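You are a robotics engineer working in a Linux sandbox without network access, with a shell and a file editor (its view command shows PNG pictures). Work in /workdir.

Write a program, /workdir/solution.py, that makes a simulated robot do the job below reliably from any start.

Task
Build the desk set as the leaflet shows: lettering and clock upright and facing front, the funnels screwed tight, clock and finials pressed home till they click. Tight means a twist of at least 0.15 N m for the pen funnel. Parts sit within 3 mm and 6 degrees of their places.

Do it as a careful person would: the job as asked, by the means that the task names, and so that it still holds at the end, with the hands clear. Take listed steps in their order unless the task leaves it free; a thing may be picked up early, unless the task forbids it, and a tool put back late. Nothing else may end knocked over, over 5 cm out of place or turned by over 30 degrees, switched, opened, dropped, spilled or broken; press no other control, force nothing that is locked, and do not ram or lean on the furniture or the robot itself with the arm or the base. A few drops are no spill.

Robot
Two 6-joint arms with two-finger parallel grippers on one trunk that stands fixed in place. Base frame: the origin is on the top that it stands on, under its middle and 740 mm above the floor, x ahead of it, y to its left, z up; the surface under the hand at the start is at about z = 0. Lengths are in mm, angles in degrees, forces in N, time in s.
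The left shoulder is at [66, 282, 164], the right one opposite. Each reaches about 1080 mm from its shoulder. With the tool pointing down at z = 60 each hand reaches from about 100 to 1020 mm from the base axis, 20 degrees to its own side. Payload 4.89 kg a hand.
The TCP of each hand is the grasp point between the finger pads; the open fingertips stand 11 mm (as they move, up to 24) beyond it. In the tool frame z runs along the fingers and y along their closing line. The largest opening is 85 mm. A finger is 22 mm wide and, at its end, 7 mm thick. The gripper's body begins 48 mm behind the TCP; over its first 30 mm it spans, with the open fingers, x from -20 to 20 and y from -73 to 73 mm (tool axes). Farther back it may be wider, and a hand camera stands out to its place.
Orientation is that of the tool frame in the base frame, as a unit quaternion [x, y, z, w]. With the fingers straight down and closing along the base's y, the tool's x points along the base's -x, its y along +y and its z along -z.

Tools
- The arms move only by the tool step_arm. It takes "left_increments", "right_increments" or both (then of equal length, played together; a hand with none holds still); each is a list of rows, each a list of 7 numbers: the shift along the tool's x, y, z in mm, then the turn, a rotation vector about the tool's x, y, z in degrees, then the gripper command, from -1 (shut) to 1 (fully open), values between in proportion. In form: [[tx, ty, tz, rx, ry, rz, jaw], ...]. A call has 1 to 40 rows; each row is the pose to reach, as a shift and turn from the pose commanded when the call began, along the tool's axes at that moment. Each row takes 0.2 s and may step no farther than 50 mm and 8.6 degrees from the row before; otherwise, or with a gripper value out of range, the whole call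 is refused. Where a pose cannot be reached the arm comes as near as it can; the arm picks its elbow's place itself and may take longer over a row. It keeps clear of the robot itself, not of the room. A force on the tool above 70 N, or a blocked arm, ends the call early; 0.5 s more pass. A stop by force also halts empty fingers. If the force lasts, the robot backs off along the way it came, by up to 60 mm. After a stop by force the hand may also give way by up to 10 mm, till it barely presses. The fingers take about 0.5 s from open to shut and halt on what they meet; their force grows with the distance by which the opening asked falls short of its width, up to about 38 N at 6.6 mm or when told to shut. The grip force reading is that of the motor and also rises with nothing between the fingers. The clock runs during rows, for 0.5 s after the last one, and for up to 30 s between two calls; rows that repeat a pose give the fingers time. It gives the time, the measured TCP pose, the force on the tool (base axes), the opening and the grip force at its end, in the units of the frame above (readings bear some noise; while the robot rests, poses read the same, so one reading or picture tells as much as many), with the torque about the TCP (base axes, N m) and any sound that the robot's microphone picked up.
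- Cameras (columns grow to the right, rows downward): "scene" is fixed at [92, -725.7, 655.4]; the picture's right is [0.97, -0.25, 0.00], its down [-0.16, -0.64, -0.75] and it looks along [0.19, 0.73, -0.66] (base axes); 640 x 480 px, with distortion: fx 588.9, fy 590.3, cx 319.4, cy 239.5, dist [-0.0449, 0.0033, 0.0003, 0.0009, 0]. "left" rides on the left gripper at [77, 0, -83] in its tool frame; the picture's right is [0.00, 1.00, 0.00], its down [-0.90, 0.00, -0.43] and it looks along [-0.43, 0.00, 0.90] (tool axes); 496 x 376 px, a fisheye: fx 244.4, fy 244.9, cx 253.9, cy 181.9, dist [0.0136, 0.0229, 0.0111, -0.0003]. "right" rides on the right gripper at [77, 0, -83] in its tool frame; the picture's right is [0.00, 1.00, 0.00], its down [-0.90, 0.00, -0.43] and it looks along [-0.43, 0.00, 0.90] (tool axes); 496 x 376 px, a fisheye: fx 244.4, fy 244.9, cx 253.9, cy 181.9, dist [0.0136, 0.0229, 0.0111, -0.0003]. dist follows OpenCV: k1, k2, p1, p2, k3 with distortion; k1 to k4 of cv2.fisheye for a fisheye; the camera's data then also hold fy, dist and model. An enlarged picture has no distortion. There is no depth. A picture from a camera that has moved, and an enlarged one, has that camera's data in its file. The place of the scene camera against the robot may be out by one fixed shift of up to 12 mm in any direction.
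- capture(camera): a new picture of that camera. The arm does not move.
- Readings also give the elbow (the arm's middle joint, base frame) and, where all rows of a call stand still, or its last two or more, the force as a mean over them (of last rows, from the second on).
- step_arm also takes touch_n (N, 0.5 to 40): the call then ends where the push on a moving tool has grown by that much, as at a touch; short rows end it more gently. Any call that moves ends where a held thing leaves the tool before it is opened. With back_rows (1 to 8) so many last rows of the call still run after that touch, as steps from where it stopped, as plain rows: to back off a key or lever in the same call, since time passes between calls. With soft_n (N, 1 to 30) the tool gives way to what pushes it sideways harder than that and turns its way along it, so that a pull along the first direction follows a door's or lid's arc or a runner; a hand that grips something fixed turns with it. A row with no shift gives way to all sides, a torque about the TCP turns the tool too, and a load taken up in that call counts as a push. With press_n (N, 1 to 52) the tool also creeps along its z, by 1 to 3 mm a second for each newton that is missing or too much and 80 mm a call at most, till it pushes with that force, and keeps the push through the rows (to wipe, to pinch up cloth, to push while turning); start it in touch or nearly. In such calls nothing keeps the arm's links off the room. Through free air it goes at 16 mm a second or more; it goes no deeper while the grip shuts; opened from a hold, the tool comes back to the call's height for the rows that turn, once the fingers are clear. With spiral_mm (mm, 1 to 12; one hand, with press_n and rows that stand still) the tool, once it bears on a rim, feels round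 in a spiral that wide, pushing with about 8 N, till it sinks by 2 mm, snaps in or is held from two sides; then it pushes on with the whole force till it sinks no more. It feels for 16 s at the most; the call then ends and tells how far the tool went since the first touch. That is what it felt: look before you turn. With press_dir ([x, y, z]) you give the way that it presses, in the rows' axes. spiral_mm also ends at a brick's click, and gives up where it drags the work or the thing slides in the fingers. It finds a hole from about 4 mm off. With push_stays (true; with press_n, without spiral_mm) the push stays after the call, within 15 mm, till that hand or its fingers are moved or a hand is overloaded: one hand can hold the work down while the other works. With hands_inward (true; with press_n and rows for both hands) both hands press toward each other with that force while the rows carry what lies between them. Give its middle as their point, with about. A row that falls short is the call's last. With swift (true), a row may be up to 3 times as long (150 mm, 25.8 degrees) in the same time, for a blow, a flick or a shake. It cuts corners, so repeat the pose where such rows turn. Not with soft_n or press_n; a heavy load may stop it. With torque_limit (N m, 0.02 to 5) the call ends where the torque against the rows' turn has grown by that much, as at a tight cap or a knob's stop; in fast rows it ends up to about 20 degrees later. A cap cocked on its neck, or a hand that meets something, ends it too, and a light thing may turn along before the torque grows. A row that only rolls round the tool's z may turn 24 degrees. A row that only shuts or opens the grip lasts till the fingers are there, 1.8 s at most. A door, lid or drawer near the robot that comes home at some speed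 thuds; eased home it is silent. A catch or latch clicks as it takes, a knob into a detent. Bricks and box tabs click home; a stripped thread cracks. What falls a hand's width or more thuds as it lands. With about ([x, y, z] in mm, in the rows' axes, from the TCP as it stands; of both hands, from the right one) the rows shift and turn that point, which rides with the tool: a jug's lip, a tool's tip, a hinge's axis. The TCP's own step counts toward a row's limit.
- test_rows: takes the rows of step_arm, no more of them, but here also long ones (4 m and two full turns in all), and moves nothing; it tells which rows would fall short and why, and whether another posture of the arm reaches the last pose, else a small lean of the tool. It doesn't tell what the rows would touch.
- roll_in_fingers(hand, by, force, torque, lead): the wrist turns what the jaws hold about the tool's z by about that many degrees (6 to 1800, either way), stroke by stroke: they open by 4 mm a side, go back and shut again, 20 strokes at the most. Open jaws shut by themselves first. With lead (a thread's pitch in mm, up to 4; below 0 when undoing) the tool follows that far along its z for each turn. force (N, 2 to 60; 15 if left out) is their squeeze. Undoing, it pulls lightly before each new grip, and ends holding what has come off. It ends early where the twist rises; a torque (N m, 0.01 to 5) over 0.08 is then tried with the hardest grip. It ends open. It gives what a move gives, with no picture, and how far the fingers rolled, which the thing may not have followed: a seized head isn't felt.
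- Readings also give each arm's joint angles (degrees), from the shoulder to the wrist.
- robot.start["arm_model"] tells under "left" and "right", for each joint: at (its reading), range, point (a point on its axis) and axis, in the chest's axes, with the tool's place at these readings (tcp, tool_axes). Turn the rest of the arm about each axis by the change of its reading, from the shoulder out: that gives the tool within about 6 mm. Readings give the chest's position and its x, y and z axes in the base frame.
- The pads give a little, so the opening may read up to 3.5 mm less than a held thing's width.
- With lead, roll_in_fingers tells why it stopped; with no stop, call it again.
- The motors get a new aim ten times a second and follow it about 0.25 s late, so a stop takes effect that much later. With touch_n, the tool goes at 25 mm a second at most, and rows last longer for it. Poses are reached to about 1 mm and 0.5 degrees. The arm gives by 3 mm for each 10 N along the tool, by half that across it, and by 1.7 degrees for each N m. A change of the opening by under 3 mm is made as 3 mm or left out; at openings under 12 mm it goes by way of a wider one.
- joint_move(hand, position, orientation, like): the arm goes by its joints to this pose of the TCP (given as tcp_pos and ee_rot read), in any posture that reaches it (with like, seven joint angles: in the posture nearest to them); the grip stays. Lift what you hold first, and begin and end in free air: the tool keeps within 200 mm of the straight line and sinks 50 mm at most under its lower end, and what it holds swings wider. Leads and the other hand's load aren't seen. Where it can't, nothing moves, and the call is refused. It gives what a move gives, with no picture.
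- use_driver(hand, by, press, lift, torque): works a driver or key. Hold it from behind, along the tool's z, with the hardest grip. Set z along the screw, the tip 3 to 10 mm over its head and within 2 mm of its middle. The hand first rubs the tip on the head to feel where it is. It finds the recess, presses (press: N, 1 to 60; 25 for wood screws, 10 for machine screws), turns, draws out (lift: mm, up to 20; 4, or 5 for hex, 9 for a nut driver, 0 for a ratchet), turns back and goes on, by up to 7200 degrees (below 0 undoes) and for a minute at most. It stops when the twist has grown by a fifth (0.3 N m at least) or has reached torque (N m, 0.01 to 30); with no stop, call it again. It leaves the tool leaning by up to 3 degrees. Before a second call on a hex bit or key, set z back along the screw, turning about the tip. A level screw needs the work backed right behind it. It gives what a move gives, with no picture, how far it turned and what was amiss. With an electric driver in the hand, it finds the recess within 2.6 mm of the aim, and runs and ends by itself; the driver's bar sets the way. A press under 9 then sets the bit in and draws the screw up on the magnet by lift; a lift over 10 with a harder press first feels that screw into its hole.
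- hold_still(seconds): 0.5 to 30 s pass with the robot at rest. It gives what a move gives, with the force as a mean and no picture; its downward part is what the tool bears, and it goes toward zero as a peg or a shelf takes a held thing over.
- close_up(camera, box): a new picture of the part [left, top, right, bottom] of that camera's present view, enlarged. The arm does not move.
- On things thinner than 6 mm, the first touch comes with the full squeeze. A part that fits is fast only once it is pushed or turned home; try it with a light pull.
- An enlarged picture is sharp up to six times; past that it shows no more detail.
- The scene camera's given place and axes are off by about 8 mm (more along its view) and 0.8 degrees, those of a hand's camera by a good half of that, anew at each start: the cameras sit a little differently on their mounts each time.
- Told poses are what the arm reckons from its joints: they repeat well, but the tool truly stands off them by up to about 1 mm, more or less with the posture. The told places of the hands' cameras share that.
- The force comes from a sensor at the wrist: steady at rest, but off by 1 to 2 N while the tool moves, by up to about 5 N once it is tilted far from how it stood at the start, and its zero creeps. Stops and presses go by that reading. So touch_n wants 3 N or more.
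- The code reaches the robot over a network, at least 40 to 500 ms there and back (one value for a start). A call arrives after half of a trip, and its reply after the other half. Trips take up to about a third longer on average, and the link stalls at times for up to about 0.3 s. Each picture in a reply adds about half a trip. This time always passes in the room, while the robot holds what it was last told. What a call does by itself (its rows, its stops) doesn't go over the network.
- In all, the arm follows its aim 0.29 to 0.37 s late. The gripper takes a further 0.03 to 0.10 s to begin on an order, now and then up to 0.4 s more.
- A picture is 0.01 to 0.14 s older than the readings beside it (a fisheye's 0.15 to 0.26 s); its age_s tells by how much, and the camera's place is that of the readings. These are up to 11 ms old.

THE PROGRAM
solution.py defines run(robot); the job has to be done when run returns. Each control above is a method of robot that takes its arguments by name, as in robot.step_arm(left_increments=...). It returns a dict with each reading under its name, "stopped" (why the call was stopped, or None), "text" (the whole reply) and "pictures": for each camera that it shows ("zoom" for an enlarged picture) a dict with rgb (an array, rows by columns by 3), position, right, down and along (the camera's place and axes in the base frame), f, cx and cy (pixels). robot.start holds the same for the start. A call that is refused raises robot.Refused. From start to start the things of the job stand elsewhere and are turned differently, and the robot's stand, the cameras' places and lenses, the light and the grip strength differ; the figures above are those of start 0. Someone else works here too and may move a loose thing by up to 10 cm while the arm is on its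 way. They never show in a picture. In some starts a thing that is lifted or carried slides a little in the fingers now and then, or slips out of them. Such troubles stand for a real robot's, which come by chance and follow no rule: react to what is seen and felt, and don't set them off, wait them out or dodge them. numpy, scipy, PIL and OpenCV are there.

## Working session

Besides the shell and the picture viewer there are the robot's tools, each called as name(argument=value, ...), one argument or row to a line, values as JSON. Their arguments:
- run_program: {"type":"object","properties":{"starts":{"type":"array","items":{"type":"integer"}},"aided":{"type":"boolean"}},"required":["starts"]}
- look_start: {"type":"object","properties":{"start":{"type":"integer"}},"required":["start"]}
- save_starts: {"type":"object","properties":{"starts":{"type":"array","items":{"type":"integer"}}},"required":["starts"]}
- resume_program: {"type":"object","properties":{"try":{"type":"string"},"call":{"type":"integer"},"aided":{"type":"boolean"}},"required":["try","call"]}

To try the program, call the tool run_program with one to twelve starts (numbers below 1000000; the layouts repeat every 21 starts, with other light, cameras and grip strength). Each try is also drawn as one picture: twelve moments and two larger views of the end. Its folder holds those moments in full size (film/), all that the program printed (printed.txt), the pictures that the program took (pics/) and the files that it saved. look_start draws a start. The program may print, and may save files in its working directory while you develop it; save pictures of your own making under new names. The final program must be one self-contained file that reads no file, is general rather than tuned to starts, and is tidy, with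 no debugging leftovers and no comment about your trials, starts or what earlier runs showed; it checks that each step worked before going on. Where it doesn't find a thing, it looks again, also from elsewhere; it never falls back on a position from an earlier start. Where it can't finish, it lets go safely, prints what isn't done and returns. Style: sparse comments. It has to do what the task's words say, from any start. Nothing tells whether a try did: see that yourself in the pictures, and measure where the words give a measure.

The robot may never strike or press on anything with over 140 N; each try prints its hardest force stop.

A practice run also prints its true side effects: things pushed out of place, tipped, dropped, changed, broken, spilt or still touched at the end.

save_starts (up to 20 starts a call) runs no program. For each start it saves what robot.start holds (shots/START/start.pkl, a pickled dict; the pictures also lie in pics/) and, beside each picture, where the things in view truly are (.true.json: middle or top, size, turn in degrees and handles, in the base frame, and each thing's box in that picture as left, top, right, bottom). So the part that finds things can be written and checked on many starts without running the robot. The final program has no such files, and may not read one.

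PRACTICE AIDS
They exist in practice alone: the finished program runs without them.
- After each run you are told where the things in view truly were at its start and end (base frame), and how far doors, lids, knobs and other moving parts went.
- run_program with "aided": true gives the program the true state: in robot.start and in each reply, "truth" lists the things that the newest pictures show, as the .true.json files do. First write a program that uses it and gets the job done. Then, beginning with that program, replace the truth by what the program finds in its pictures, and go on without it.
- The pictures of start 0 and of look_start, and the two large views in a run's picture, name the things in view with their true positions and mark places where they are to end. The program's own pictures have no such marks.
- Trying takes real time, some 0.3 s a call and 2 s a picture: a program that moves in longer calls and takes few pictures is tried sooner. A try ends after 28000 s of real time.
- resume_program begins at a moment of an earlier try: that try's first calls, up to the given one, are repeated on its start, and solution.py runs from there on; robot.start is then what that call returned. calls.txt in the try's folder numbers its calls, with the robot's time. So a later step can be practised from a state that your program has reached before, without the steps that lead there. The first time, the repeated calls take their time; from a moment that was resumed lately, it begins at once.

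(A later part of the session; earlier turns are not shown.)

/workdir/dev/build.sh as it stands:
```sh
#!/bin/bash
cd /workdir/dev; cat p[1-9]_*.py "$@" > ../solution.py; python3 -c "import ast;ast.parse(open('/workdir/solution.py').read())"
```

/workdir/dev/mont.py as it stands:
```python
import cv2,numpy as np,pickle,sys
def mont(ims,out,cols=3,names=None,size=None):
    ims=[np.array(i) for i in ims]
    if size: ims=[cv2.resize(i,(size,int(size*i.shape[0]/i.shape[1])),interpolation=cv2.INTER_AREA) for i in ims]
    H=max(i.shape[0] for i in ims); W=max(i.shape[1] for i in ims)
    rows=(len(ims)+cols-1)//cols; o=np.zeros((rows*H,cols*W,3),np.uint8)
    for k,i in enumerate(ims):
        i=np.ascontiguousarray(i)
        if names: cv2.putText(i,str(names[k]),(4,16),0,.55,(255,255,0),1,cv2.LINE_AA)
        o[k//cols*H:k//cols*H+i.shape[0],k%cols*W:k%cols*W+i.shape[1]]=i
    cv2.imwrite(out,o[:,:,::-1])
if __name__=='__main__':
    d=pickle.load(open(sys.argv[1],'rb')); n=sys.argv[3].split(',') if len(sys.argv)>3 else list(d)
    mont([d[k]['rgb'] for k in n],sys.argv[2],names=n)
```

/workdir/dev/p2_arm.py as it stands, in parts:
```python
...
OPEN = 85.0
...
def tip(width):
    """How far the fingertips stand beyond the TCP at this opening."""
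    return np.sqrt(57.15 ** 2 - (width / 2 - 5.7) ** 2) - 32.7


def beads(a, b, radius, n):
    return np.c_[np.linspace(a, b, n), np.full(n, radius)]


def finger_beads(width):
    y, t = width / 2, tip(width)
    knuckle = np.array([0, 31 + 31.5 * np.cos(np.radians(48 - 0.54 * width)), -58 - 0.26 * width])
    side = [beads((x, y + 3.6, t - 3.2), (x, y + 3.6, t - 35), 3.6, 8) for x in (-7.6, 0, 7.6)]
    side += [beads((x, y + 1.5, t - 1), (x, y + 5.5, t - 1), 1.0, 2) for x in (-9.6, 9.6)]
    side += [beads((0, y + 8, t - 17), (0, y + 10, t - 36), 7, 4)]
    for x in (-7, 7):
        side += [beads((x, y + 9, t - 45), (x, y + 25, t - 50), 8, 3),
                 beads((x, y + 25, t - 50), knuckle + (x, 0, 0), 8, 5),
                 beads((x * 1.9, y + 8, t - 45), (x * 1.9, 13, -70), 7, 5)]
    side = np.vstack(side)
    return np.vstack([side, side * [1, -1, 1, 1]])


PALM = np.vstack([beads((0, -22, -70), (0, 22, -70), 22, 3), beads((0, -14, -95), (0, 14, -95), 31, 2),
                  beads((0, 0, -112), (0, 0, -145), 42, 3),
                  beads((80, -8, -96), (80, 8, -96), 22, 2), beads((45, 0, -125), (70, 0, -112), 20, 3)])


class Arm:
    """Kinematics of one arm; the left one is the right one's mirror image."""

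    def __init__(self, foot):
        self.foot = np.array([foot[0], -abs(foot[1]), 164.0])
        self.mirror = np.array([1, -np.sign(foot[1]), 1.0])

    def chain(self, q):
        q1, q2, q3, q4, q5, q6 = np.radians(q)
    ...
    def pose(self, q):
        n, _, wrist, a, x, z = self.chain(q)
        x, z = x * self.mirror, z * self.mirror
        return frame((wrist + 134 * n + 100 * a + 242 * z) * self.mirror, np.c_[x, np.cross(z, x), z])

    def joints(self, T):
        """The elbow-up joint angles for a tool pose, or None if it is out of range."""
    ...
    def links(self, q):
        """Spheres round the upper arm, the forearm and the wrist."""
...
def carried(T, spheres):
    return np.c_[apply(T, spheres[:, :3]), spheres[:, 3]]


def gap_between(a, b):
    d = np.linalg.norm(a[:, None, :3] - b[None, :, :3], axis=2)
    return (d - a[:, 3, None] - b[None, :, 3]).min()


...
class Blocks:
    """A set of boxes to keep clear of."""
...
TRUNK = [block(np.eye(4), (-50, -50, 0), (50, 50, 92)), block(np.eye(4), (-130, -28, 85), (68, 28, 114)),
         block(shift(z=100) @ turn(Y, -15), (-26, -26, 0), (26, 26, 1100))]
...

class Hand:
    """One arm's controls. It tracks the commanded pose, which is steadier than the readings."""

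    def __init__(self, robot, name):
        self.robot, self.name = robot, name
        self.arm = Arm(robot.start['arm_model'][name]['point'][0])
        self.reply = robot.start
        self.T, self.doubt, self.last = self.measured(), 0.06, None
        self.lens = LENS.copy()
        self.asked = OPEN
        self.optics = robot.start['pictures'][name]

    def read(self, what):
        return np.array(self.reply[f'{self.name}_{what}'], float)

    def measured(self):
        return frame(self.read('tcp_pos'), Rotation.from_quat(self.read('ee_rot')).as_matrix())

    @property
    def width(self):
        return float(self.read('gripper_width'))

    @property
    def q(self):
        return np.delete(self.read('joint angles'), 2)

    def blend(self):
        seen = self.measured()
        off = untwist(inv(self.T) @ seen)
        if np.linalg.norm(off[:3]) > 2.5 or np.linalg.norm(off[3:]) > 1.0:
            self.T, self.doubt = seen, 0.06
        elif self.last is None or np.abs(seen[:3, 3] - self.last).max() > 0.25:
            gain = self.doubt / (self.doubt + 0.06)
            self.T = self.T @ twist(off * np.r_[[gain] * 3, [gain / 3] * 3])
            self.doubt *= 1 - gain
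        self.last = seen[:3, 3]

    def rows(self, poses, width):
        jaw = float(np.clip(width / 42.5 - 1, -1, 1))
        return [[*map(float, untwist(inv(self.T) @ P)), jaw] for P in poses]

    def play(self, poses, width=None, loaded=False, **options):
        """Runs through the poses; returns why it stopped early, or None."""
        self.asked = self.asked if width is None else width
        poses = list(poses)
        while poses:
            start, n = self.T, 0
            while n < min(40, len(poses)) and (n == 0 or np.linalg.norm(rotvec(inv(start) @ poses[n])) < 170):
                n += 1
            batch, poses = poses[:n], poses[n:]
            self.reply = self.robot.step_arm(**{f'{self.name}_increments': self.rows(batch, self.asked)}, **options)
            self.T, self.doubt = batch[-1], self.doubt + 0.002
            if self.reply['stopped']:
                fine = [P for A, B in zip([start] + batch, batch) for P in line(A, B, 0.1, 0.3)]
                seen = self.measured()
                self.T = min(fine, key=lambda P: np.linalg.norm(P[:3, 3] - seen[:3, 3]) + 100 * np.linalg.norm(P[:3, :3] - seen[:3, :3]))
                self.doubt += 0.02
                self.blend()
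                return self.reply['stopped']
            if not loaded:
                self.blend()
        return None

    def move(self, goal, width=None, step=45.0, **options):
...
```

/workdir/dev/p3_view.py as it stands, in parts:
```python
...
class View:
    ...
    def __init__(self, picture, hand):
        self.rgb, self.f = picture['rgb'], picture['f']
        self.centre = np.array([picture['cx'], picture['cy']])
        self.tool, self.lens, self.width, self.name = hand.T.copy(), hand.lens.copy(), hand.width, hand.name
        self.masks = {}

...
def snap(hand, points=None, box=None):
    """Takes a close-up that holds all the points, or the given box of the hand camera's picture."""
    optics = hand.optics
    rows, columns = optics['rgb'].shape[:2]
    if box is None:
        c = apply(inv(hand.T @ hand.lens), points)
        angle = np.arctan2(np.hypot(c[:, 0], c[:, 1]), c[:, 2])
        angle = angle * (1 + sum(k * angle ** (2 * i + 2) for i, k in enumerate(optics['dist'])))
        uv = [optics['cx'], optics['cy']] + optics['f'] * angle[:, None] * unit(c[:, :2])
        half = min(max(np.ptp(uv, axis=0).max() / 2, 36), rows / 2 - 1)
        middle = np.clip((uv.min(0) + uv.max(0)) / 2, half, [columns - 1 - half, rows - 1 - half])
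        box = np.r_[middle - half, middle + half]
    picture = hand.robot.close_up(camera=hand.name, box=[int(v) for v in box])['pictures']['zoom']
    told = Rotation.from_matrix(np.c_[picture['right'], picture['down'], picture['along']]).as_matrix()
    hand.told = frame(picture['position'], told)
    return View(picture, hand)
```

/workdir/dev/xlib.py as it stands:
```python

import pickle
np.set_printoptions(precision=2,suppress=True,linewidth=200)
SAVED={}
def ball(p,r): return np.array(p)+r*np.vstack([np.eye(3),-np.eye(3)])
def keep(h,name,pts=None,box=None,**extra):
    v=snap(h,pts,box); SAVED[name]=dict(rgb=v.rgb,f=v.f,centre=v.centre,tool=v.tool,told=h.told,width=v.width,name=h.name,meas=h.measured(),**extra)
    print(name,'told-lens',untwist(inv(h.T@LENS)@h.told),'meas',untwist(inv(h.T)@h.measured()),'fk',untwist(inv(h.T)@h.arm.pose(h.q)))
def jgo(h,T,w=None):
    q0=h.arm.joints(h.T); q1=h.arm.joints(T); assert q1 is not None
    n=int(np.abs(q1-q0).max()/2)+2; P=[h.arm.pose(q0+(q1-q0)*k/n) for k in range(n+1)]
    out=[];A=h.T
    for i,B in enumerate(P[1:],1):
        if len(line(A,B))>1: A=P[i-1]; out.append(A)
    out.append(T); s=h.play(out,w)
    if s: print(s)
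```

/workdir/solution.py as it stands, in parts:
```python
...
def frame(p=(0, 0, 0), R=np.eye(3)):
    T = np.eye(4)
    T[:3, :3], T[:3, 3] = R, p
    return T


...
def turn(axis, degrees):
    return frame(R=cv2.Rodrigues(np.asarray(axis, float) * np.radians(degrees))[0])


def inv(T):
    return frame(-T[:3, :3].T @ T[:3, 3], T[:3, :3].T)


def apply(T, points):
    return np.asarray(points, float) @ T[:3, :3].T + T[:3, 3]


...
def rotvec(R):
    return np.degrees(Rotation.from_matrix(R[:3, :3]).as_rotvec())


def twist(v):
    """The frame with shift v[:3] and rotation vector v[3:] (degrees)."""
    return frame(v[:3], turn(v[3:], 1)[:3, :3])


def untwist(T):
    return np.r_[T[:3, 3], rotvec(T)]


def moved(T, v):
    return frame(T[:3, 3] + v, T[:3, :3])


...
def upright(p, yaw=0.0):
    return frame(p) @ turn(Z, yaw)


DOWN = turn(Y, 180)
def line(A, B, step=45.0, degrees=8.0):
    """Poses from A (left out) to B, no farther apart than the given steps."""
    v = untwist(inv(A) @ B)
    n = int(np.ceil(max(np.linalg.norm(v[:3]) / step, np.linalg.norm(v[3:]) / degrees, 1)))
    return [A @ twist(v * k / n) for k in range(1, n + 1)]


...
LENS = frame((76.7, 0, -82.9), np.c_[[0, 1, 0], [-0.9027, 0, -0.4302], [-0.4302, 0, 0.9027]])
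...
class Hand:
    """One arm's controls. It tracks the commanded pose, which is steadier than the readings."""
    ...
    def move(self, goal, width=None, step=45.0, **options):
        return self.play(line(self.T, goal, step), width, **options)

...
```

```bash
cd /workdir; D=$(ls -d runs/* | tail -1); head -24 $D/printed.txt | cut -c1-200; python3 - $D <<'E'
import sys,pickle,cv2,numpy as np
d=pickle.load(open(sys.argv[1]+'/x.pkl','rb'))
g=lambda k: cv2.cvtColor(d[k]['rgb'],cv2.COLOR_RGB2GRAY).astype(np.float32)
for k in range(10):
    w=np.eye(2,3,dtype=np.float32); cc,w=cv2.findTransformECC(g('k0'),g(f'k{k}'),w,cv2.MOTION_EUCLIDEAN)
    c=w@[248,248,1]-248
    print(k,round(cc,3),np.round(c*160/d['k0']['f'],2),round(np.degrees(w[1,0]),2))
E
```

```text
k0 told-lens [-1.    0.6   0.84 -0.08 -0.01 -0.02] meas [-0.9  -0.8   0.1   0.   -0.11  0.  ] fk [-0.83 -0.08 -0.2   0.08 -0.06  0.  ]
[ 53.1   2.2 128.7 131.   90.   53.1] [-0.2 -0.4  0.5]
k1 told-lens [-0.5  -0.35  0.5  -0.04  0.05  0.02] meas [ 0.   -0.1  -0.   -0.11 -0.11  0.  ] fk [ 0.24 -0.32 -0.06 -0.06 -0.08  0.1 ]
[ 53.2   2.1 128.8 130.9  90.1  53.1] [-0.2  0.   0.7]
k2 told-lens [-0.5  -0.08  0.4  -0.04 -0.03 -0.02] meas [-0.3   0.    0.1   0.11 -0.11 -0.  ] fk [-0.39  0.52 -0.23  0.08 -0.06  0.  ]
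[ 53.1   2.1 128.8 131.   90.   53.1] [-0.5  0.3  0.7]
k3 told-lens [-1.5   0.78  0.92  0.18  0.18 -0.  ] meas [-0.9  -0.9   0.1  -0.11  0.23 -0.  ] fk [-0.7  -1.45 -0.34 -0.02  0.14 -0.  ]
[ 53.1   2.3 128.5 130.7  89.9  53.1] [-0.1  0.   0.7]
k4 told-lens [-1.5   0.46  0.66  0.17  0.05 -0.13] meas [-0.3  -0.8   0.3   0.11  0.23 -0.11] fk [ 0.17 -0.48  0.69  0.04  0.22 -0.  ]
[ 53.1   2.3 128.7 130.9  89.8  53.1] [-0.3 -0.7  0.7]
k5 told-lens [-1.3   0.2   0.98  0.    0.26  0.15] meas [-0.7  -0.4   0.1  -0.34  0.    0.11] fk [-1.   -2.45 -0.34 -0.2  -0.1   0.1 ]
[ 53.2   2.3 128.5 130.7  90.2  53.1] [-0.3 -0.2  0.7]
k6 told-lens [-1.1   0.55  0.71  0.09  0.05 -0.16] meas [-0.5  -0.5  -0.1   0.11  0.11 -0.11] fk [-0.96  0.09 -0.03  0.06  0.08 -0.2 ]
[ 53.    2.2 128.7 130.9  89.9  53.2] [-0.3 -0.2  0.6]
k7 told-lens [-1.1   0.56  1.38  0.01 -0.03 -0.11] meas [-0.7  -0.5   0.4   0.11  0.   -0.  ] fk [-0.23  0.54  0.31  0.14  0.02  0.  ]
[ 53.1   2.2 128.8 131.1  89.9  53.1] [-0.2  0.   0.5]
k8 told-lens [-0.6  -0.25  0.77 -0.07 -0.11 -0.07] meas [ 0.   -0.2   0.3   0.23 -0.11 -0.  ] fk [-0.37  1.21  0.11  0.16 -0.12  0.  ]
[ 53.1   2.1 128.9 131.2  90.   53.1] [-0.3 -0.1  0.6]
k9 told-lens [-1.2   0.59  0.39  0.17 -0.   -0.29] meas [ 0.   -0.5  -0.2   0.23  0.23 -0.23] fk [-0.18  0.93 -0.06  0.12  0.16 -0.2 ]
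[ 53.    2.1 128.8 130.9  89.8  53.2] [0.2 0.1 0.9]
near shoulder
s told-lens [-1.96 -0.31  1.18 -0.15  0.19 -0.15] meas [-0.15 -1.09  0.3  -0.02 -0.23 -0.2 ] fk [-0.32 -1.1   0.32  0.01 -0.2  -0.1 ]
t: 45.4
left_tcp_pos: [202.0, 258.9, 259.7]
0 1.0 [-0. -0.] -0.0
1 0.963 [-1.19  0.72] 0.07
2 0.971 [-0.33  0.64] 0.11
3 0.972 [-0.21  1.01] 0.2
4 0.97 [0.49 1.57] 0.3
5 0.969 [-1.63  0.54] -0.19
6 0.985 [-0.49  0.42] 0.08
7 0.988 [0.05 0.86] 0.11
8 0.981 [-0.53  1.57] 0.15
9 0.955 [-0.08  1.93] 0.52
```

```bash
cd /workdir
cat > dev/x4.py <<'E'
def run(robot):
    L,R=Hand(robot,'left'),Hand(robot,'right')
    jgo(R,upright((450,-450,300))@DOWN)
    L.blend=lambda:None
    H=upright((200,10,90),0)@DOWN
    jgo(L,moved(H,Z*150)); L.move(H)
    k=0
    def shot():
        nonlocal k
        keep(L,f'k{k}',box=[260,60,340,140]); k+=1
    shot(); shot()
    for d in [X*.2]*6+[-X*.2]*6+[Y*.3]*4+[-Y*.3]*4+[-Z*4]*4+[Z*4]*2+[Z*0]*2:
        L.move(moved(L.T,d)); shot()
    pickle.dump(SAVED,open('x.pkl','wb'))
E
dev/build.sh xlib.py x4.py
cat > dev/an4.py <<'E'
import sys,pickle,cv2,numpy as np
sys.path.insert(0,'/workdir')
from solution import *
d=pickle.load(open(sys.argv[1]+'/x.pkl','rb'))
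def rect(v,cam):
    gx,gy=np.meshgrid(np.arange(300)*.1+152,np.arange(300)*.1-2)
    c=apply(inv(cam),np.stack([gx,gy,gx*0+24],-1)); uv=(v['centre']+v['f']*c[...,:2]/c[...,2:]).astype(np.float32)
    return cv2.GaussianBlur(cv2.remap(v['rgb'][...,0].astype(np.float32),uv[...,0],uv[...,1],cv2.INTER_LINEAR,borderMode=cv2.BORDER_REPLICATE),(0,0),4)
o=[]
for k in [k for k in d if k[0]=='k']:
    r=[]
    for cam in (lambda v:v['told'],lambda v:v['tool']@LENS,lambda v:v['meas']@LENS):
        w=np.eye(2,3,dtype=np.float32); cc,w=cv2.findTransformECC(rect(d['k0'],cam(d['k0'])),rect(d[k],cam(d[k])),w,cv2.MOTION_EUCLIDEAN)
        r+=[*((w@[150,150,1]-150)*.1),np.degrees(w[1,0])]
    print(k,d[k]['tool'][:3,3],d[k]['meas'][:3,3],'told',np.round(r[:3],2),'cmd',np.round(r[3:6],2),'meas',np.round(r[6:],2),round(cc,3)); o.append(r)
print(np.std(o,0))
cv2.imwrite('/workdir/pics/a.png',rect(d['k0'],d['k0']['told']))
E
python3 dev/an4.py runs/007_start3
```

```text
k0 [200.  10.  90.] [200.9   9.2  89.9] told [ 0. -0. -0.] cmd [-0.  0.  0.] meas [-0.  0.  0.] 1.0
k1 [200.  10.  90.] [200.    9.9  90. ] told [-0.52 -0.32  0.1 ] cmd [ 0.61 -0.98  0.12] meas [-0.27 -0.14  0.1 ] 0.998
k2 [200.  10.  90.] [200.3  10.   89.9] told [-0.38  0.27  0.1 ] cmd [ 0.51 -0.18  0.11] meas [-0.09  0.48  0.13] 0.999
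k3 [200.  10.  90.] [200.9   9.1  89.9] told [ 0.31 -0.08  0.12] cmd [ 0.82 -0.08  0.09] meas [ 0.48 -0.03  0.06] 0.998
k4 [200.  10.  90.] [200.3   9.2  89.7] told [0.41 0.2  0.23] cmd [1.29 0.62 0.1 ] meas [0.29 0.41 0.23] 0.996
k5 [200.  10.  90.] [200.7   9.6  89.9] told [-0.01 -0.82  0.12] cmd [ 0.59 -1.3   0.19] meas [ 0.28 -0.42  0.04] 0.997
k6 [200.  10.  90.] [200.5   9.5  90.1] told [-0.22 -0.41  0.19] cmd [ 0.34 -0.41  0.04] meas [-0.24 -0.29  0.16] 0.999
k7 [200.  10.  90.] [200.7   9.5  89.6] told [ 0.6  -0.18  0.2 ] cmd [0.77 0.06 0.1 ] meas [0.38 0.2  0.12] 0.999
k8 [200.  10.  90.] [200.    9.8  89.7] told [ 0.49 -0.26  0.22] cmd [ 1.41 -0.34  0.2 ] meas [ 0.45 -0.03  0.23] 0.995
k9 [200.  10.  90.] [200.    9.5  90.2] told [ 0.72 -0.23  0.39] cmd [1.54 0.05 0.13] meas [ 0.36 -0.01  0.39] 0.996
[0.41 0.3  0.1  0.47 0.52 0.06 0.27 0.27 0.11][ WARN:0@1.449] global loadsave.cpp:1063 imwrite_ Unsupported depth image for selected encoder is fallbacked to CV_8U.
```

run_program(
  starts=[3],
  aided=true,
)

```text
start 3: the program ran to its end; ended at 37 s after 61 calls; force stops 0; side effects: none; picture: runs/008_start3/film.png
truly, at the start (base frame, mm): marble base middle [135.0, -31.0, 20.0], turned 86.0 degrees; brass rosette middle [448.0, -121.0, 5.0], turned 38.0 degrees; desk pen middle [350.0, 237.0, 81.0], turned -98.0 degrees; slotted pillar middle [202.0, 260.0, 51.0], turned -98.0 degrees; brass rosette middle [265.0, -367.0, 5.0], turned 14.0 degrees; desk pen middle [344.0, 183.0, 81.0], turned -98.0 degrees; slotted pillar middle [194.0, 204.0, 51.0], turned 172.0 degrees; engraved sign middle [272.0, 222.0, 41.0], turned -98.0 degrees; clock case middle [271.0, 67.0, 11.0], turned 5.0 degrees; pen funnel middle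 [384.0, -207.0, 42.0], turned -90.0 degrees; ball finial middle [259.0, -210.0, 19.0], turned 22.0 degrees; pen funnel middle [384.0, -263.0, 42.0], turned -90.0 degrees; ball finial middle [244.0, -263.0, 25.0], turned -90.0 degrees; clock insert middle [386.0, 68.0, 9.0], turned 61.0 degrees; desk set leaflet middle [614.0, 36.0, 133.0], turned -93.0 degrees; trim board middle [314.0, -235.0, 11.0], turned -90.0 degrees
truly, at the end (base frame, mm): marble base middle [135.0, -31.0, 20.0], turned 86.0 degrees; brass rosette middle [448.0, -121.0, 5.0], turned 38.0 degrees; desk pen middle [350.0, 237.0, 81.0], turned -98.0 degrees; slotted pillar middle [202.0, 260.0, 51.0], turned -98.0 degrees; brass rosette middle [265.0, -367.0, 5.0], turned 14.0 degrees; desk pen middle [344.0, 183.0, 81.0], turned -98.0 degrees; slotted pillar middle [194.0, 204.0, 51.0], turned 172.0 degrees; engraved sign middle [272.0, 222.0, 41.0], turned -98.0 degrees; clock case middle [271.0, 67.0, 11.0], turned 5.0 degrees; pen funnel middle [384.0, -207.0, 42.0], turned -90.0 degrees; ball finial middle [259.0, -210.0, 19.0], turned 22.0 degrees; pen funnel middle [384.0, -263.0, 42.0], turned -90.0 degrees; ball finial middle [244.0, -263.0, 25.0], turned -90.0 degrees; clock insert middle [386.0, 68.0, 9.0], turned 61.0 degrees; desk set rack middle [272.0, 222.0, 18.0], turned -98.0 degrees; pen refill middle [399.0, -522.0, 55.0], turned -90.0 degrees
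.    0.11] fk [-0.43 -0.08 -0.2   0.08 -0.06  0.1 ]
k12 told-lens [-0.9   0.42  0.98  0.    0.01 -0.01] meas [-0.4  -0.4   0.2   0.    0.    0.11] fk [-0.63 -0.08 -0.2   0.08 -0.06  0.1 ]
k13 told-lens [-0.9   0.64  0.97 -0.    0.01 -0.01] meas [-0.6  -0.4   0.1   0.    0.    0.11] fk [-0.83 -0.08 -0.2   0.08 -0.06  0.1 ]
k14 told-lens [-1.2   0.6   1.06  0.    0.01 -0.01] meas [-0.6  -0.7   0.2   0.    0.    0.11] fk [-0.83 -0.38 -0.2   0.08 -0.06  0.1 ]
k15 told-lens [-1.5   0.64  0.97  0.    0.01 -0.01] meas [-0.6  -1.    0.1   0.    0.    0.11] fk [-0.83 -0.68 -0.2   0.08 -0.06  0.1 ]
k16 told-lens [-0.8   0.42  0.98 -0.01  0.02  0.  ] meas [-0.7  -0.3   0.4   0.    0.    0.11] fk [-0.58 -0.12  0.46  0.    0.    0.1 ]
k17 told-lens [-1.1   0.42  0.98 -0.01  0.02  0.01] meas [-0.7  -0.6   0.4   0.    0.    0.11] fk [-0.58 -0.42  0.46  0.    0.    0.1 ]
k18 told-lens [-0.8   0.42  0.98 -0.01  0.02  0.01] meas [-0.7  -0.3   0.4   0.    0.    0.11] fk [-0.58 -0.12  0.46  0.    0.    0.1 ]
k19 told-lens [-0.5   0.42  0.98 -0.01  0.02  0.01] meas [-0.7  -0.    0.4   0.    0.    0.11] fk [-0.58  0.18  0.46  0.    0.    0.1 ]
k20 told-lens [-1.3   0.69  1.11 -0.01  0.    0.02] meas [-0.9  -0.8   0.4   0.    0.    0.11] fk [-0.83 -0.38 -0.2   0.08 -0.06  0.1 ]
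k21 told-lens [-0.9   0.69  1.11  0.    0.    0.02] meas [-0.8  -0.5   0.4   0.    0.    0.11] fk [-0.83 -0.08 -0.2   0.08 -0.06  0.1 ]
k22 told-lens [-0.8   0.82  0.83  0.01  0.    0.01] meas [-0.6  -0.5  -0.1   0.    0.    0.11] fk [-0.72  0.08 -0.48  0.08 -0.06  0.1 ]
k23 told-lens [-0.9   0.69  0.88 -0.01 -0.01 -0.  ] meas [-0.9  -0.4   0.2   0.    0.    0.11] fk [-0.74  0.05 -0.23  0.08 -0.06  0.1 ]
k24 told-lens [-0.9   0.43  1.2   0.02  0.01  0.02] meas [-0.6  -0.5   0.4   0.    0.    0.11] fk [-0.48 -0.28  0.18 -0.    0.    0.1 ]
k25 told-lens [-0.8   0.51  1.02 -0.01 -0.01  0.01] meas [-0.8  -0.7   0.1   0.    0.    0.11] fk [-0.44 -0.22  0.39  0.    0.    0.1 ]
k26 told-lens [-0.8   0.29  1.25 -0.01  0.02  0.  ] meas [-0.6  -0.3   0.6   0.    0.    0.11] fk [-0.73  0.06  0.01  0.08 -0.06  0.1 ]
k27 told-lens [-0.7   0.38  1.07 -0.03 -0.02 -0.01] meas [-0.5  -0.4   0.3   0.11  0.    0.11] fk [-0.74  0.05 -0.23  0.08 -0.06  0.1 ]
k28 told-lens [-0.7   0.33  1.16 -0.01  0.    0.  ] meas [-0.5  -0.4   0.4   0.    0.    0.11] fk [-0.74  0.05 -0.23  0.08 -0.06  0.1 ]
k29 told-lens [-0.7   0.33  1.16 -0.01 -0.    0.  ] meas [-0.5  -0.4   0.4   0.    0.    0.11] fk [-0.74  0.05 -0.23  0.08 -0.06  0.1 ]
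```

```bash
cd /workdir; D=$(ls -d runs/* | tail -1); python3 dev/an4.py $D
```

```text
k0 [200.  10.  90.] [199.9   9.6  90.1] told [-0.  0.  0.] cmd [-0.  0.  0.] meas [ 0. -0. -0.] 1.0
k1 [200.  10.  90.] [199.9   9.6  90.1] told [ 0.17  0.06 -0.02] cmd [ 0.17  0.11 -0.01] meas [ 0.17  0.11 -0.01] 0.999
k2 [200.2  10.   90. ] [199.9   9.6  89.7] told [0.26 0.1  0.01] cmd [0.41 0.24 0.  ] meas [0.11 0.21 0.01] 0.999
k3 [200.4  10.   90. ] [200.9   9.5  89.8] told [-0.1  -0.03 -0.08] cmd [-0.29  0.27 -0.11] meas [ 0.24  0.15 -0.11] 0.998
k4 [200.6  10.   90. ] [200.8   9.5  89.8] told [ 0.06 -0.07 -0.03] cmd [ 0.15  0.24 -0.06] meas [ 0.37  0.12 -0.06] 0.997
k5 [200.8  10.   90. ] [200.8   9.5  89.8] told [ 0.04 -0.07 -0.05] cmd [ 0.33  0.24 -0.08] meas [ 0.36  0.12 -0.08] 0.998
k6 [201.  10.  90.] [200.8   9.5  89.8] told [ 0.04 -0.06 -0.04] cmd [ 0.54  0.24 -0.07] meas [ 0.37  0.12 -0.07] 0.998
k7 [201.2  10.   90. ] [201.8   9.2  89.7] told [ 0.13 -0.   -0.2 ] cmd [-0.3   0.26 -0.2 ] meas [ 0.31 -0.17 -0.21] 0.995
k8 [201.  10.  90.] [201.8   9.3  89.7] told [ 0.15 -0.01 -0.22] cmd [-0.49  0.25 -0.21] meas [ 0.32 -0.08 -0.21] 0.997
k9 [200.8  10.   90. ] [201.8   9.3  89.7] told [ 0.16 -0.01 -0.19] cmd [-0.66  0.25 -0.19] meas [ 0.34 -0.08 -0.2 ] 0.997
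k10 [200.6  10.   90. ] [200.5   9.6  89.8] told [ 0.06  0.01 -0.04] cmd [ 0.2   0.26 -0.07] meas [ 0.12  0.24 -0.07] 0.998
k11 [200.4  10.   90. ] [200.6   9.6  89.8] told [ 0.11  0.   -0.02] cmd [-0.02  0.26 -0.06] meas [ 0.2   0.24 -0.06] 0.998
k12 [200.2  10.   90. ] [200.6   9.6  89.8] told [ 0.11 -0.01 -0.04] cmd [-0.23  0.25 -0.07] meas [ 0.2   0.23 -0.07] 0.998
k13 [200.  10.  90.] [200.6   9.6  89.9] told [ 0.13  0.01 -0.02] cmd [-0.42  0.27 -0.05] meas [ 0.23  0.26 -0.06] 0.998
k14 [200.   10.3  90. ] [200.6   9.6  89.8] told [ 0.11 -0.01 -0.04] cmd [-0.42  0.56 -0.08] meas [ 0.2   0.23 -0.08] 0.999
k15 [200.   10.6  90. ] [200.6   9.6  89.9] told [ 0.13  0.01 -0.04] cmd [-0.43  0.86 -0.07] meas [ 0.22  0.25 -0.08] 0.998
k16 [200.   10.9  90. ] [200.7  10.6  89.6] told [-0.03 -0.05  0.04] cmd [-0.38  0.09  0.02] meas [0.29 0.15 0.02] 0.997
k17 [200.   11.2  90. ] [200.7  10.6  89.6] told [-0.04 -0.03  0.01] cmd [-0.4   0.41 -0.01] meas [ 0.27  0.17 -0.01] 0.998
k18 [200.   10.9  90. ] [200.7  10.6  89.6] told [-0.04 -0.03 -0.01] cmd [-0.4   0.11 -0.03] meas [ 0.27  0.17 -0.03] 0.997
k19 [200.   10.6  90. ] [200.7  10.6  89.6] told [-0.04 -0.02 -0.01] cmd [-0.41 -0.19 -0.02] meas [ 0.26  0.18 -0.03] 0.999
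k20 [200.   10.3  90. ] [200.9   9.5  89.6] told [ 0.25 -0.07 -0.08] cmd [-0.39  0.6  -0.08] meas [ 0.48  0.16 -0.08] 0.999
k21 [200.  10.  90.] [200.8   9.5  89.6] told [ 0.26  0.01 -0.1 ] cmd [-0.38  0.28 -0.1 ] meas [ 0.4   0.14 -0.11] 0.999
k22 [200.  10.  86.] [200.6   9.5  86.1] told [0.35 0.01 0.08] cmd [-0.34  0.17  0.06] meas [0.36 0.07 0.06] 0.995
k23 [200.  10.  82.] [200.9   9.6  81.8] told [0.25 0.17 0.15] cmd [-0.36  0.46  0.12] meas [0.56 0.44 0.11] 0.985
k24 [200.  10.  78.] [200.6   9.5  77.6] told [0.15 0.19 0.21] cmd [-0.17  0.49  0.19] meas [0.4  0.35 0.2 ] 0.974Traceback (most recent call last):
  File "/workdir/dev/an4.py", line 13, in <module>
    w=np.eye(2,3,dtype=np.float32); cc,w=cv2.findTransformECC(rect(d['k0'],cam(d['k0'])),rect(d[k],cam(d[k])),w,cv2.MOTION_EUCLIDEAN)
                                         ~~~~~~~~~~~~~~~~~~~~^^^^^^^^^^^^^^^^^^^^^^^^^^^^^^^^^^^^^^^^^^^^^^^^^^^^^^^^^^^^^^^^^^^^^^^^
cv2.error: OpenCV(4.12.0) /io/opencv/modules/video/src/ecc.cpp:574: error: (-7:Iterations do not converge) NaN encountered. in function 'findTransformECC'
```

```bash
cd /workdir
python3 - <<'E'
s=open('dev/p2_arm.py').read()
i=s.index('class Hand:')
s=s[:i]+'''class Hand:
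    """One arm's controls and readings."""

    def __init__(self, robot, name):
        self.robot, self.name = robot, name
        self.arm = Arm(robot.start['arm_model'][name]['point'][0])
        self.optics = robot.start['pictures'][name]
        self.reply, self.sounds = robot.start, ''
        self.lens, self.mounts = LENS.copy(), []
        self.asked, self.held = OPEN, None

    def read(self, what):
        return np.array(self.reply[f'{self.name}_{what}'], float)

    @property
    def T(self):
        return frame(self.read('tcp_pos'), Rotation.from_quat(self.read('ee_rot')).as_matrix())

    @property
    def width(self):
        return float(self.read('gripper_width'))

    @property
    def q(self):
        return np.delete(self.read('joint angles'), 2)

    def rows(self, poses, width):
        jaw, here = float(np.clip(width / 42.5 - 1, -1, 1)), inv(self.T)
        return {f'{self.name}_increments': [[*map(float, untwist(here @ P)), jaw] for P in poses]}

    def note(self, reply):
        self.reply = reply
        self.sounds += ' '.join(str(v) for k, v in reply.items() if 'sound' in k or 'hear' in k)
        return reply['stopped'] or next((k for k in reply if 'out of reach' in k), None)

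    def play(self, poses, width=None, **options):
        """Runs through the poses; returns why it stopped early, or None."""
        self.asked = self.asked if width is None else width
        poses = list(poses)
        while poses:
            n, here = 1, inv(self.T)
            while n < min(40, len(poses)) and np.linalg.norm(rotvec(here @ poses[n])) < 150:
                n += 1
            why = self.note(self.robot.step_arm(**self.rows(poses[:n], self.asked), **options))
            if why:
                return why
            poses = poses[n:]
        return None

    def move(self, goal, width=None, step=44.0, **options):
        return self.play(line(self.T, goal, step), width, **options)

    def jaws(self, width):
        self.play([self.T] * 3, width)
        return self.width
'''
a=s.index('def finger_beads'); b=s.index('class Arm:')
s=s[:a]+'''def finger_beads(width):
    """Spheres that fill both fingers and their links, in the tool frame."""
    y, t = width / 2, tip(width)
    knuckle = np.array([0, y + 22.5 + 31 * (1 - width / OPEN) * (1 - 0.1 * width / OPEN) - 4, t - 95 + 6 * (1 - width / OPEN)])
    side = [beads((x, y + 3.6, t - 3.6), (x, y + 3.6, t - 35), 3.6, 8) for x in (-7.4, 0, 7.4)]
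    side += [beads((x, y + 1.5, t - 1), (x, y + 5.5, t - 1), 1.0, 2) for x in (-9.6, 9.6)]
    side += [beads((0, y + 5.5, t - 12), (0, y + 6, t - 36), 5.5, 5)]
    for x in (-7, 7):
        side += [beads((x, y + 8, t - 45), (x, y + 25, t - 50), 7.5, 3),
                 beads((x, y + 25, t - 50), knuckle + (x, 0, 0), 7.5, 6),
                 beads((x * 1.8, y + 6, t - 47), (x * 1.8, 13, -77), 7, 6)]
    side = np.vstack(side)
    return np.vstack([side, side * [1, -1, 1, 1]])


PALM = np.vstack([beads((0, 0, -66), (0, 0, -66), 20, 1), beads((0, -26, -84), (0, 26, -84), 22, 4),
                  beads((0, 0, -118), (0, 0, -150), 43, 3), beads((-41, 0, -90), (-41, 0, -108), 20, 2),
                  beads((82, -3, -96), (82, 3, -96), 22, 2), beads((45, 0, -118), (66, 0, -108), 13, 3)])


'''+s[b:]
open('dev/p2_arm.py','w').write(s)
s=open('dev/p3_view.py').read()
s=s.replace('''    told = Rotation.from_matrix(np.c_[picture['right'], picture['down'], picture['along']]).as_matrix()
    hand.told = frame(picture['position'], told)
''','')
s=s.replace('''        self.tool, self.lens, self.width, self.name = hand.T.copy(), hand.lens.copy(), hand.width, hand.name
''','''        axes = Rotation.from_matrix(np.c_[picture['right'], picture['down'], picture['along']]).as_matrix()
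        told = frame(picture['position'], axes)
        hand.mounts.append(untwist(inv(hand.T @ LENS) @ told))
        self.tool = told @ inv(LENS @ twist(np.mean(hand.mounts[:40], axis=0)))
        self.lens, self.width, self.name = hand.lens, hand.width, hand.name
''')
open('dev/p3_view.py','w').write(s)
open('dev/xlib.py','w').write('''

import pickle
np.set_printoptions(precision=2,suppress=True,linewidth=200)
SAVED={}
def ball(p,r): return np.array(p)+r*np.vstack([np.eye(3),-np.eye(3)])
def keep(h,name,pts=None,box=None,**extra):
    v=snap(h,pts,box); SAVED[name]=dict(v.__dict__,**extra); return v
def jgo(h,T,w=None):
    q0=h.arm.joints(h.T); q1=h.arm.joints(T); assert q1 is not None
    n=int(np.abs(q1-q0).max()/2)+2; P=[h.arm.pose(q0+(q1-q0)*k/n) for k in range(n+1)]
    out=[];A=h.T
    for i,B in enumerate(P[1:],1):
        if len(line(A,B,42,7))>1: A=P[i-1]; out.append(A)
    out.append(T); s=h.play(out,w)
    if s: print(s)
''')
E
dev/build.sh xlib.py; cat > dev/an5.py <<'E'
import sys,pickle,cv2,numpy as np
sys.path.insert(0,'/workdir');sys.path.insert(0,'/workdir/dev')
from solution import *
from mont import mont
d=pickle.load(open('/workdir/runs/006_start3/x.pkl','rb'))
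ims=[]
for k in ['g85a','g85b','g20a','g20b']:
    v=d[k]; im=v['rgb'].copy(); b=carried(v['other'],np.vstack([finger_beads(v['w']),PALM])); c=apply(inv(v['told']),b[:,:3])
    for (x,y,z),r in zip(c,b[:,3]): cv2.circle(im,tuple(np.int32((v['centre']+v['f']*np.array([x,y])/z)*8)),int(8*r*v['f']/z),(0,255,0),1,cv2.LINE_AA,3)
    ims.append(im[::-1,::-1])
mont(ims,'/workdir/pics/a.png',2)
E
python3 dev/an5.py
cat > dev/x5.py <<'E'
def run(robot):
    L,R=Hand(robot,'left'),Hand(robot,'right')
    jgo(R,upright((330,-330,260),0)@DOWN); jgo(L,upright((350,200,330),0)@DOWN,40)
    rng=np.random.default_rng(1); out=[]
    trunk=Blocks(TRUNK); other=np.vstack(R.arm.links(R.q)+[carried(R.T,np.vstack([PALM,finger_beads(85)]))])
    g=np.vstack([PALM,finger_beads(40)])
    cnt=[0,0,0]
    while min(cnt)<45:
        T=upright(rng.uniform((-50,-450,30),(450,450,200)),rng.uniform(-180,180))@DOWN@turn(Y,rng.choice([0,0,rng.uniform(-45,45)]))
        q=L.arm.joints(T)
        if q is None: continue
        up,fo,wr=L.arm.links(q); hb=carried(T,g); al=np.vstack([up[9:],fo,wr,hb])
        gaps=np.array([min(gap_between(np.vstack([wr,hb]),up),gap_between(hb,fo)),trunk.gaps(al).min(),gap_between(al,other)])
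        k=gaps.argmin()
        if not(-15<gaps[k]<60) or np.sort(gaps)[1]<70 or cnt[k]>=45: continue
        q0=L.arm.joints(moved(T,Z*(330-T[2,3])))
        if q0 is None: continue
        qq=L.arm.joints(L.T)
        P=[L.arm.pose(qq+(q0-qq)*i/6) for i in range(1,7)]+[T]
        try: r=robot.test_rows(**L.rows(P,40))
        except robot.Refused as e: print(e); continue
        cnt[k]+=1; out.append((k,gaps[k],T,q,r['text']))
    pickle.dump(out,open('x.pkl','wb'))
E
dev/build.sh xlib.py x5.py
```

```text
(no output)
```

View /workdir/pics/a.png

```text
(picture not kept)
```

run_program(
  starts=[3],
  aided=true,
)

```text
start 3: the program ran to its end; ended at 14 s after 137 calls; force stops 0; side effects: none; picture: runs/009_start3/film.png
truly, at the start (base frame, mm): marble base middle [135.0, -31.0, 20.0], turned 86.0 degrees; brass rosette middle [448.0, -121.0, 5.0], turned 38.0 degrees; desk pen middle [350.0, 237.0, 81.0], turned -98.0 degrees; slotted pillar middle [202.0, 260.0, 51.0], turned -98.0 degrees; brass rosette middle [265.0, -367.0, 5.0], turned 14.0 degrees; desk pen middle [344.0, 183.0, 81.0], turned -98.0 degrees; slotted pillar middle [194.0, 204.0, 51.0], turned 172.0 degrees; engraved sign middle [272.0, 222.0, 41.0], turned -98.0 degrees; clock case middle [271.0, 67.0, 11.0], turned 5.0 degrees; pen funnel middle [384.0, -207.0, 42.0], turned -90.0 degrees; ball finial middle [259.0, -210.0, 19.0], turned 22.0 degrees; pen funnel middle [384.0, -263.0, 42.0], turned -90.0 degrees; ball finial middle [244.0, -263.0, 25.0], turned -90.0 degrees; clock insert middle [386.0, 68.0, 9.0], turned 61.0 degrees; desk set leaflet middle [614.0, 36.0, 133.0], turned -93.0 degrees; trim board middle [314.0, -235.0, 11.0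], turned -90.0 degrees
truly, at the end (base frame, mm): marble base middle [135.0, -31.0, 20.0], turned 86.0 degrees; brass rosette middle [448.0, -121.0, 5.0], turned 38.0 degrees; desk pen middle [350.0, 237.0, 81.0], turned -98.0 degrees; slotted pillar middle [202.0, 260.0, 51.0], turned -98.0 degrees; brass rosette middle [265.0, -367.0, 5.0], turned 14.0 degrees; desk pen middle [344.0, 183.0, 81.0], turned -98.0 degrees; slotted pillar middle [194.0, 204.0, 51.0], turned 172.0 degrees; engraved sign middle [272.0, 222.0, 41.0], turned -98.0 degrees; clock case middle [271.0, 67.0, 11.0], turned 5.0 degrees; pen funnel middle [384.0, -207.0, 42.0], turned -90.0 degrees; ball finial middle [259.0, -210.0, 19.0], turned 22.0 degrees; pen funnel middle [384.0, -263.0, 42.0], turned -90.0 degrees; ball finial middle [244.0, -263.0, 25.0], turned -90.0 degrees; clock insert middle [386.0, 68.0, 9.0], turned 61.0 degrees; pen barrel middle [319.0, -469.0, 49.0], turned -90.0 degrees; pen barrel middle [359.0, -469.0, 49.0], turned -90.0 degrees
```

```bash
cd /workdir; D=$(ls -d runs/* | tail -1); python3 - $D <<'E'
import sys,pickle,re,numpy as np
d=pickle.load(open(sys.argv[1]+'/x.pkl','rb'))
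for k in range(3):
    print(k,' '.join(f"{g:.0f}{'x' if 'short' in t and re.search(r'row [0-9, ]*7',t) else ('?' if 'fall short' in t else '')}" for kk,g,T,q,t in sorted(d,key=lambda a:a[1]) if kk==k))
print({re.sub(r'[-0-9.]+','',t)[:130] for *_,t in d})
for kk,g,T,q,t in d:
    if g>22 and 'fall short' in t: print(kk,round(g),T[:3,3].round(),q.round(),t[:150])
E
```

```text
0 -12x -12x -11x -10x -7x 4x 9x 10x 11x 12x 14 14x 14x 17x 17x 20 22x 22 24 24 26 29x 33 33 34 35 38 39 41 43 46 47 48 49 49 50 51 52 55 56 56 56x 59 59 60
1 -15x -14 -14x -11x -11 -9 -6 -6 -5 3 3x 5x 5 6x 10 11 12x 14 14 15 17 17 17 24 28 28x 28 30 30 31 33 33? 36 40 40 41 43 43 43x 49 52 53 57x 57x 59x
2 -15x -11x -11x -9x -9x -7x -7x 0x 2x 2 4x 6x 7 8 10 11x 13x 15 18 18 21 24x 24 24x 28x 28 29 30 33 34 36 37 37 38x 40 41x 42 43 48 50 50x 52x 54 55 58
{'left hand would fall short: row ,  (row : joint  at its end ( is at the shoulder); short by  mm and  degrees; no clear posture rea', 'left hand would fall short: row , ,  (row : the arm would meet the other arm; short by  mm and  degrees; another posture of the ar', "left hand would fall short: row  (row : the arm would meet the robot's body; short by  mm and  degrees; no clear posture reaches t", 'left hand would fall short: row  (row : the arm would meet the other arm; short by  mm and  degrees; no clear posture reaches the ', 'left hand would fall short: row , ,  (row : joint  at its end ( is at the shoulder); short by  mm and  degrees; no clear posture r', 'left hand would fall short: row , ,  (row : joint  at its end ( is at the shoulder); short by  mm and  degrees; another posture of', 'left hand would fall short: row , ,  (row : the arm would meet the other arm; short by  mm and  degrees; no clear posture reaches ', "left hand would fall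 short: row  (row : the arm would meet the robot's body; short by  mm and  degrees; another posture of the arm", "left hand would fall short: row ,  (row : the arm would meet the robot's body; short by  mm and  degrees; no clear posture reaches", 'left hand would fall short: row ,  (row : the arm would meet the other arm; short by  mm and  degrees; another posture of the arm ', 'every row is in reach', 'left hand would fall short: row  (row : the arm would meet the other arm; short by  mm and  degrees; another posture of the arm re', 'left hand would fall short: row ,  (row : the arm would meet the other arm; short by  mm and  degrees; no clear posture reaches th', 'left hand would fall short: row ,  (row : joint  at its end ( is at the shoulder); short by  mm and  degrees; another posture of t'}
1 59 [ 58. 125. 167.] [  63.  -29.  138.  109.   90. -130.] left hand would fall short: row 6, 7 (row 6: joint 6 at its end (1 is at the shoulder); short by 9.0 mm and 53.0 degrees; another posture of the arm r
1 43 [121.  39.  63.] [  49.    2.  132.  119.   73. -135.] left hand would fall short: row 6, 7 (row 6: joint 6 at its end (1 is at the shoulder); short by 10.0 mm and 54.0 degrees; another posture of the arm 
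2 38 [357. -30.  76.] [ 50.  36.  82.  81. 107. -21.] left hand would fall short: row 5, 6, 7 (row 5: joint 3 at its end (1 is at the shoulder); short by 69.0 mm and 10.0 degrees; another posture of the a
0 29 [147. 229. 139.] [ 11. -46. 145.  86.  81.  32.] left hand would fall short: row 7 (row 7: the arm would meet the robot's body; short by 97.0 mm and 0.0 degrees; another posture of the arm reaches th
2 28 [ 252. -224.   66.] [  62.   33.   90.  123.   90. -143.] left hand would fall short: row 6, 7 (row 6: joint 6 at its end (1 is at the shoulder); short by 13.0 mm and 41.0 degrees; another posture of the arm 
0 56 [191. 226.  64.] [  -3.  -23.  150.   99.   74. -154.] left hand would fall short: row 6, 7 (row 6: joint 6 at its end (1 is at the shoulder); short by 11.0 mm and 7.0 degrees; another posture of the arm r
1 57 [-49. 168. 177.] [  84.  -34.  139.  104.   90. -147.] left hand would fall short: row 5, 6, 7 (row 5: joint 6 at its end (1 is at the shoulder); short by 14.0 mm and 62.0 degrees; another posture of the a
1 28 [ 31. 211.  31.] [ 82.  -5. 147. 117. 109. 144.] left hand would fall short: row 7 (row 7: the arm would meet the robot's body; short by 362.0 mm and 0.0 degrees; another posture of the arm reaches t
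2 24 [ 129. -126.  113.] [  69.   15.  109.  124.   90. -125.] left hand would fall short: row 6, 7 (row 6: joint 6 at its end (1 is at the shoulder); short by 16.0 mm and 57.0 degrees; another posture of the arm 
1 57 [134. -52. 132.] [  65.    4.  119.  123.   90. -148.] left hand would fall short: row 6, 7 (row 6: joint 6 at its end (1 is at the shoulder); short by 9.0 mm and 35.0 degrees; another posture of the arm r
2 24 [213. -95. 147.] [ 70.  18. 101. 110. 115. 111.] left hand would fall short: row 6, 7 (row 6: the arm would meet the other arm; short by 71.0 mm and 10.0 degrees; another posture of the arm reaches t
2 52 [ 306. -160.   68.] [  55.   28.   98.  126.   90. -142.] left hand would fall short: row 6, 7 (row 6: joint 6 at its end (1 is at the shoulder); short by 10.0 mm and 42.0 degrees; another posture of the arm 
2 41 [ 421. -228.  137.] [  50.   37.   71.  108.   90. -160.] left hand would fall short: row 6, 7 (row 6: joint 6 at its end (1 is at the shoulder); short by 7.0 mm and 25.0 degrees; another posture of the arm r
2 50 [ 214. -164.   69.] [  62.   25.  103.  128.   90. -135.] left hand would fall short: row 6, 7 (row 6: joint 6 at its end (1 is at the shoulder); short by 14.0 mm and 48.0 degrees; another posture of the arm 
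1 33 [ 98. 123. 190.] [ 74.  -2. 116.  79. 112. 152.] left hand would fall short: row 6 (row 6: the arm would meet the other arm; short by 3.0 mm and 1.0 degrees; another posture of the arm reaches the la
```

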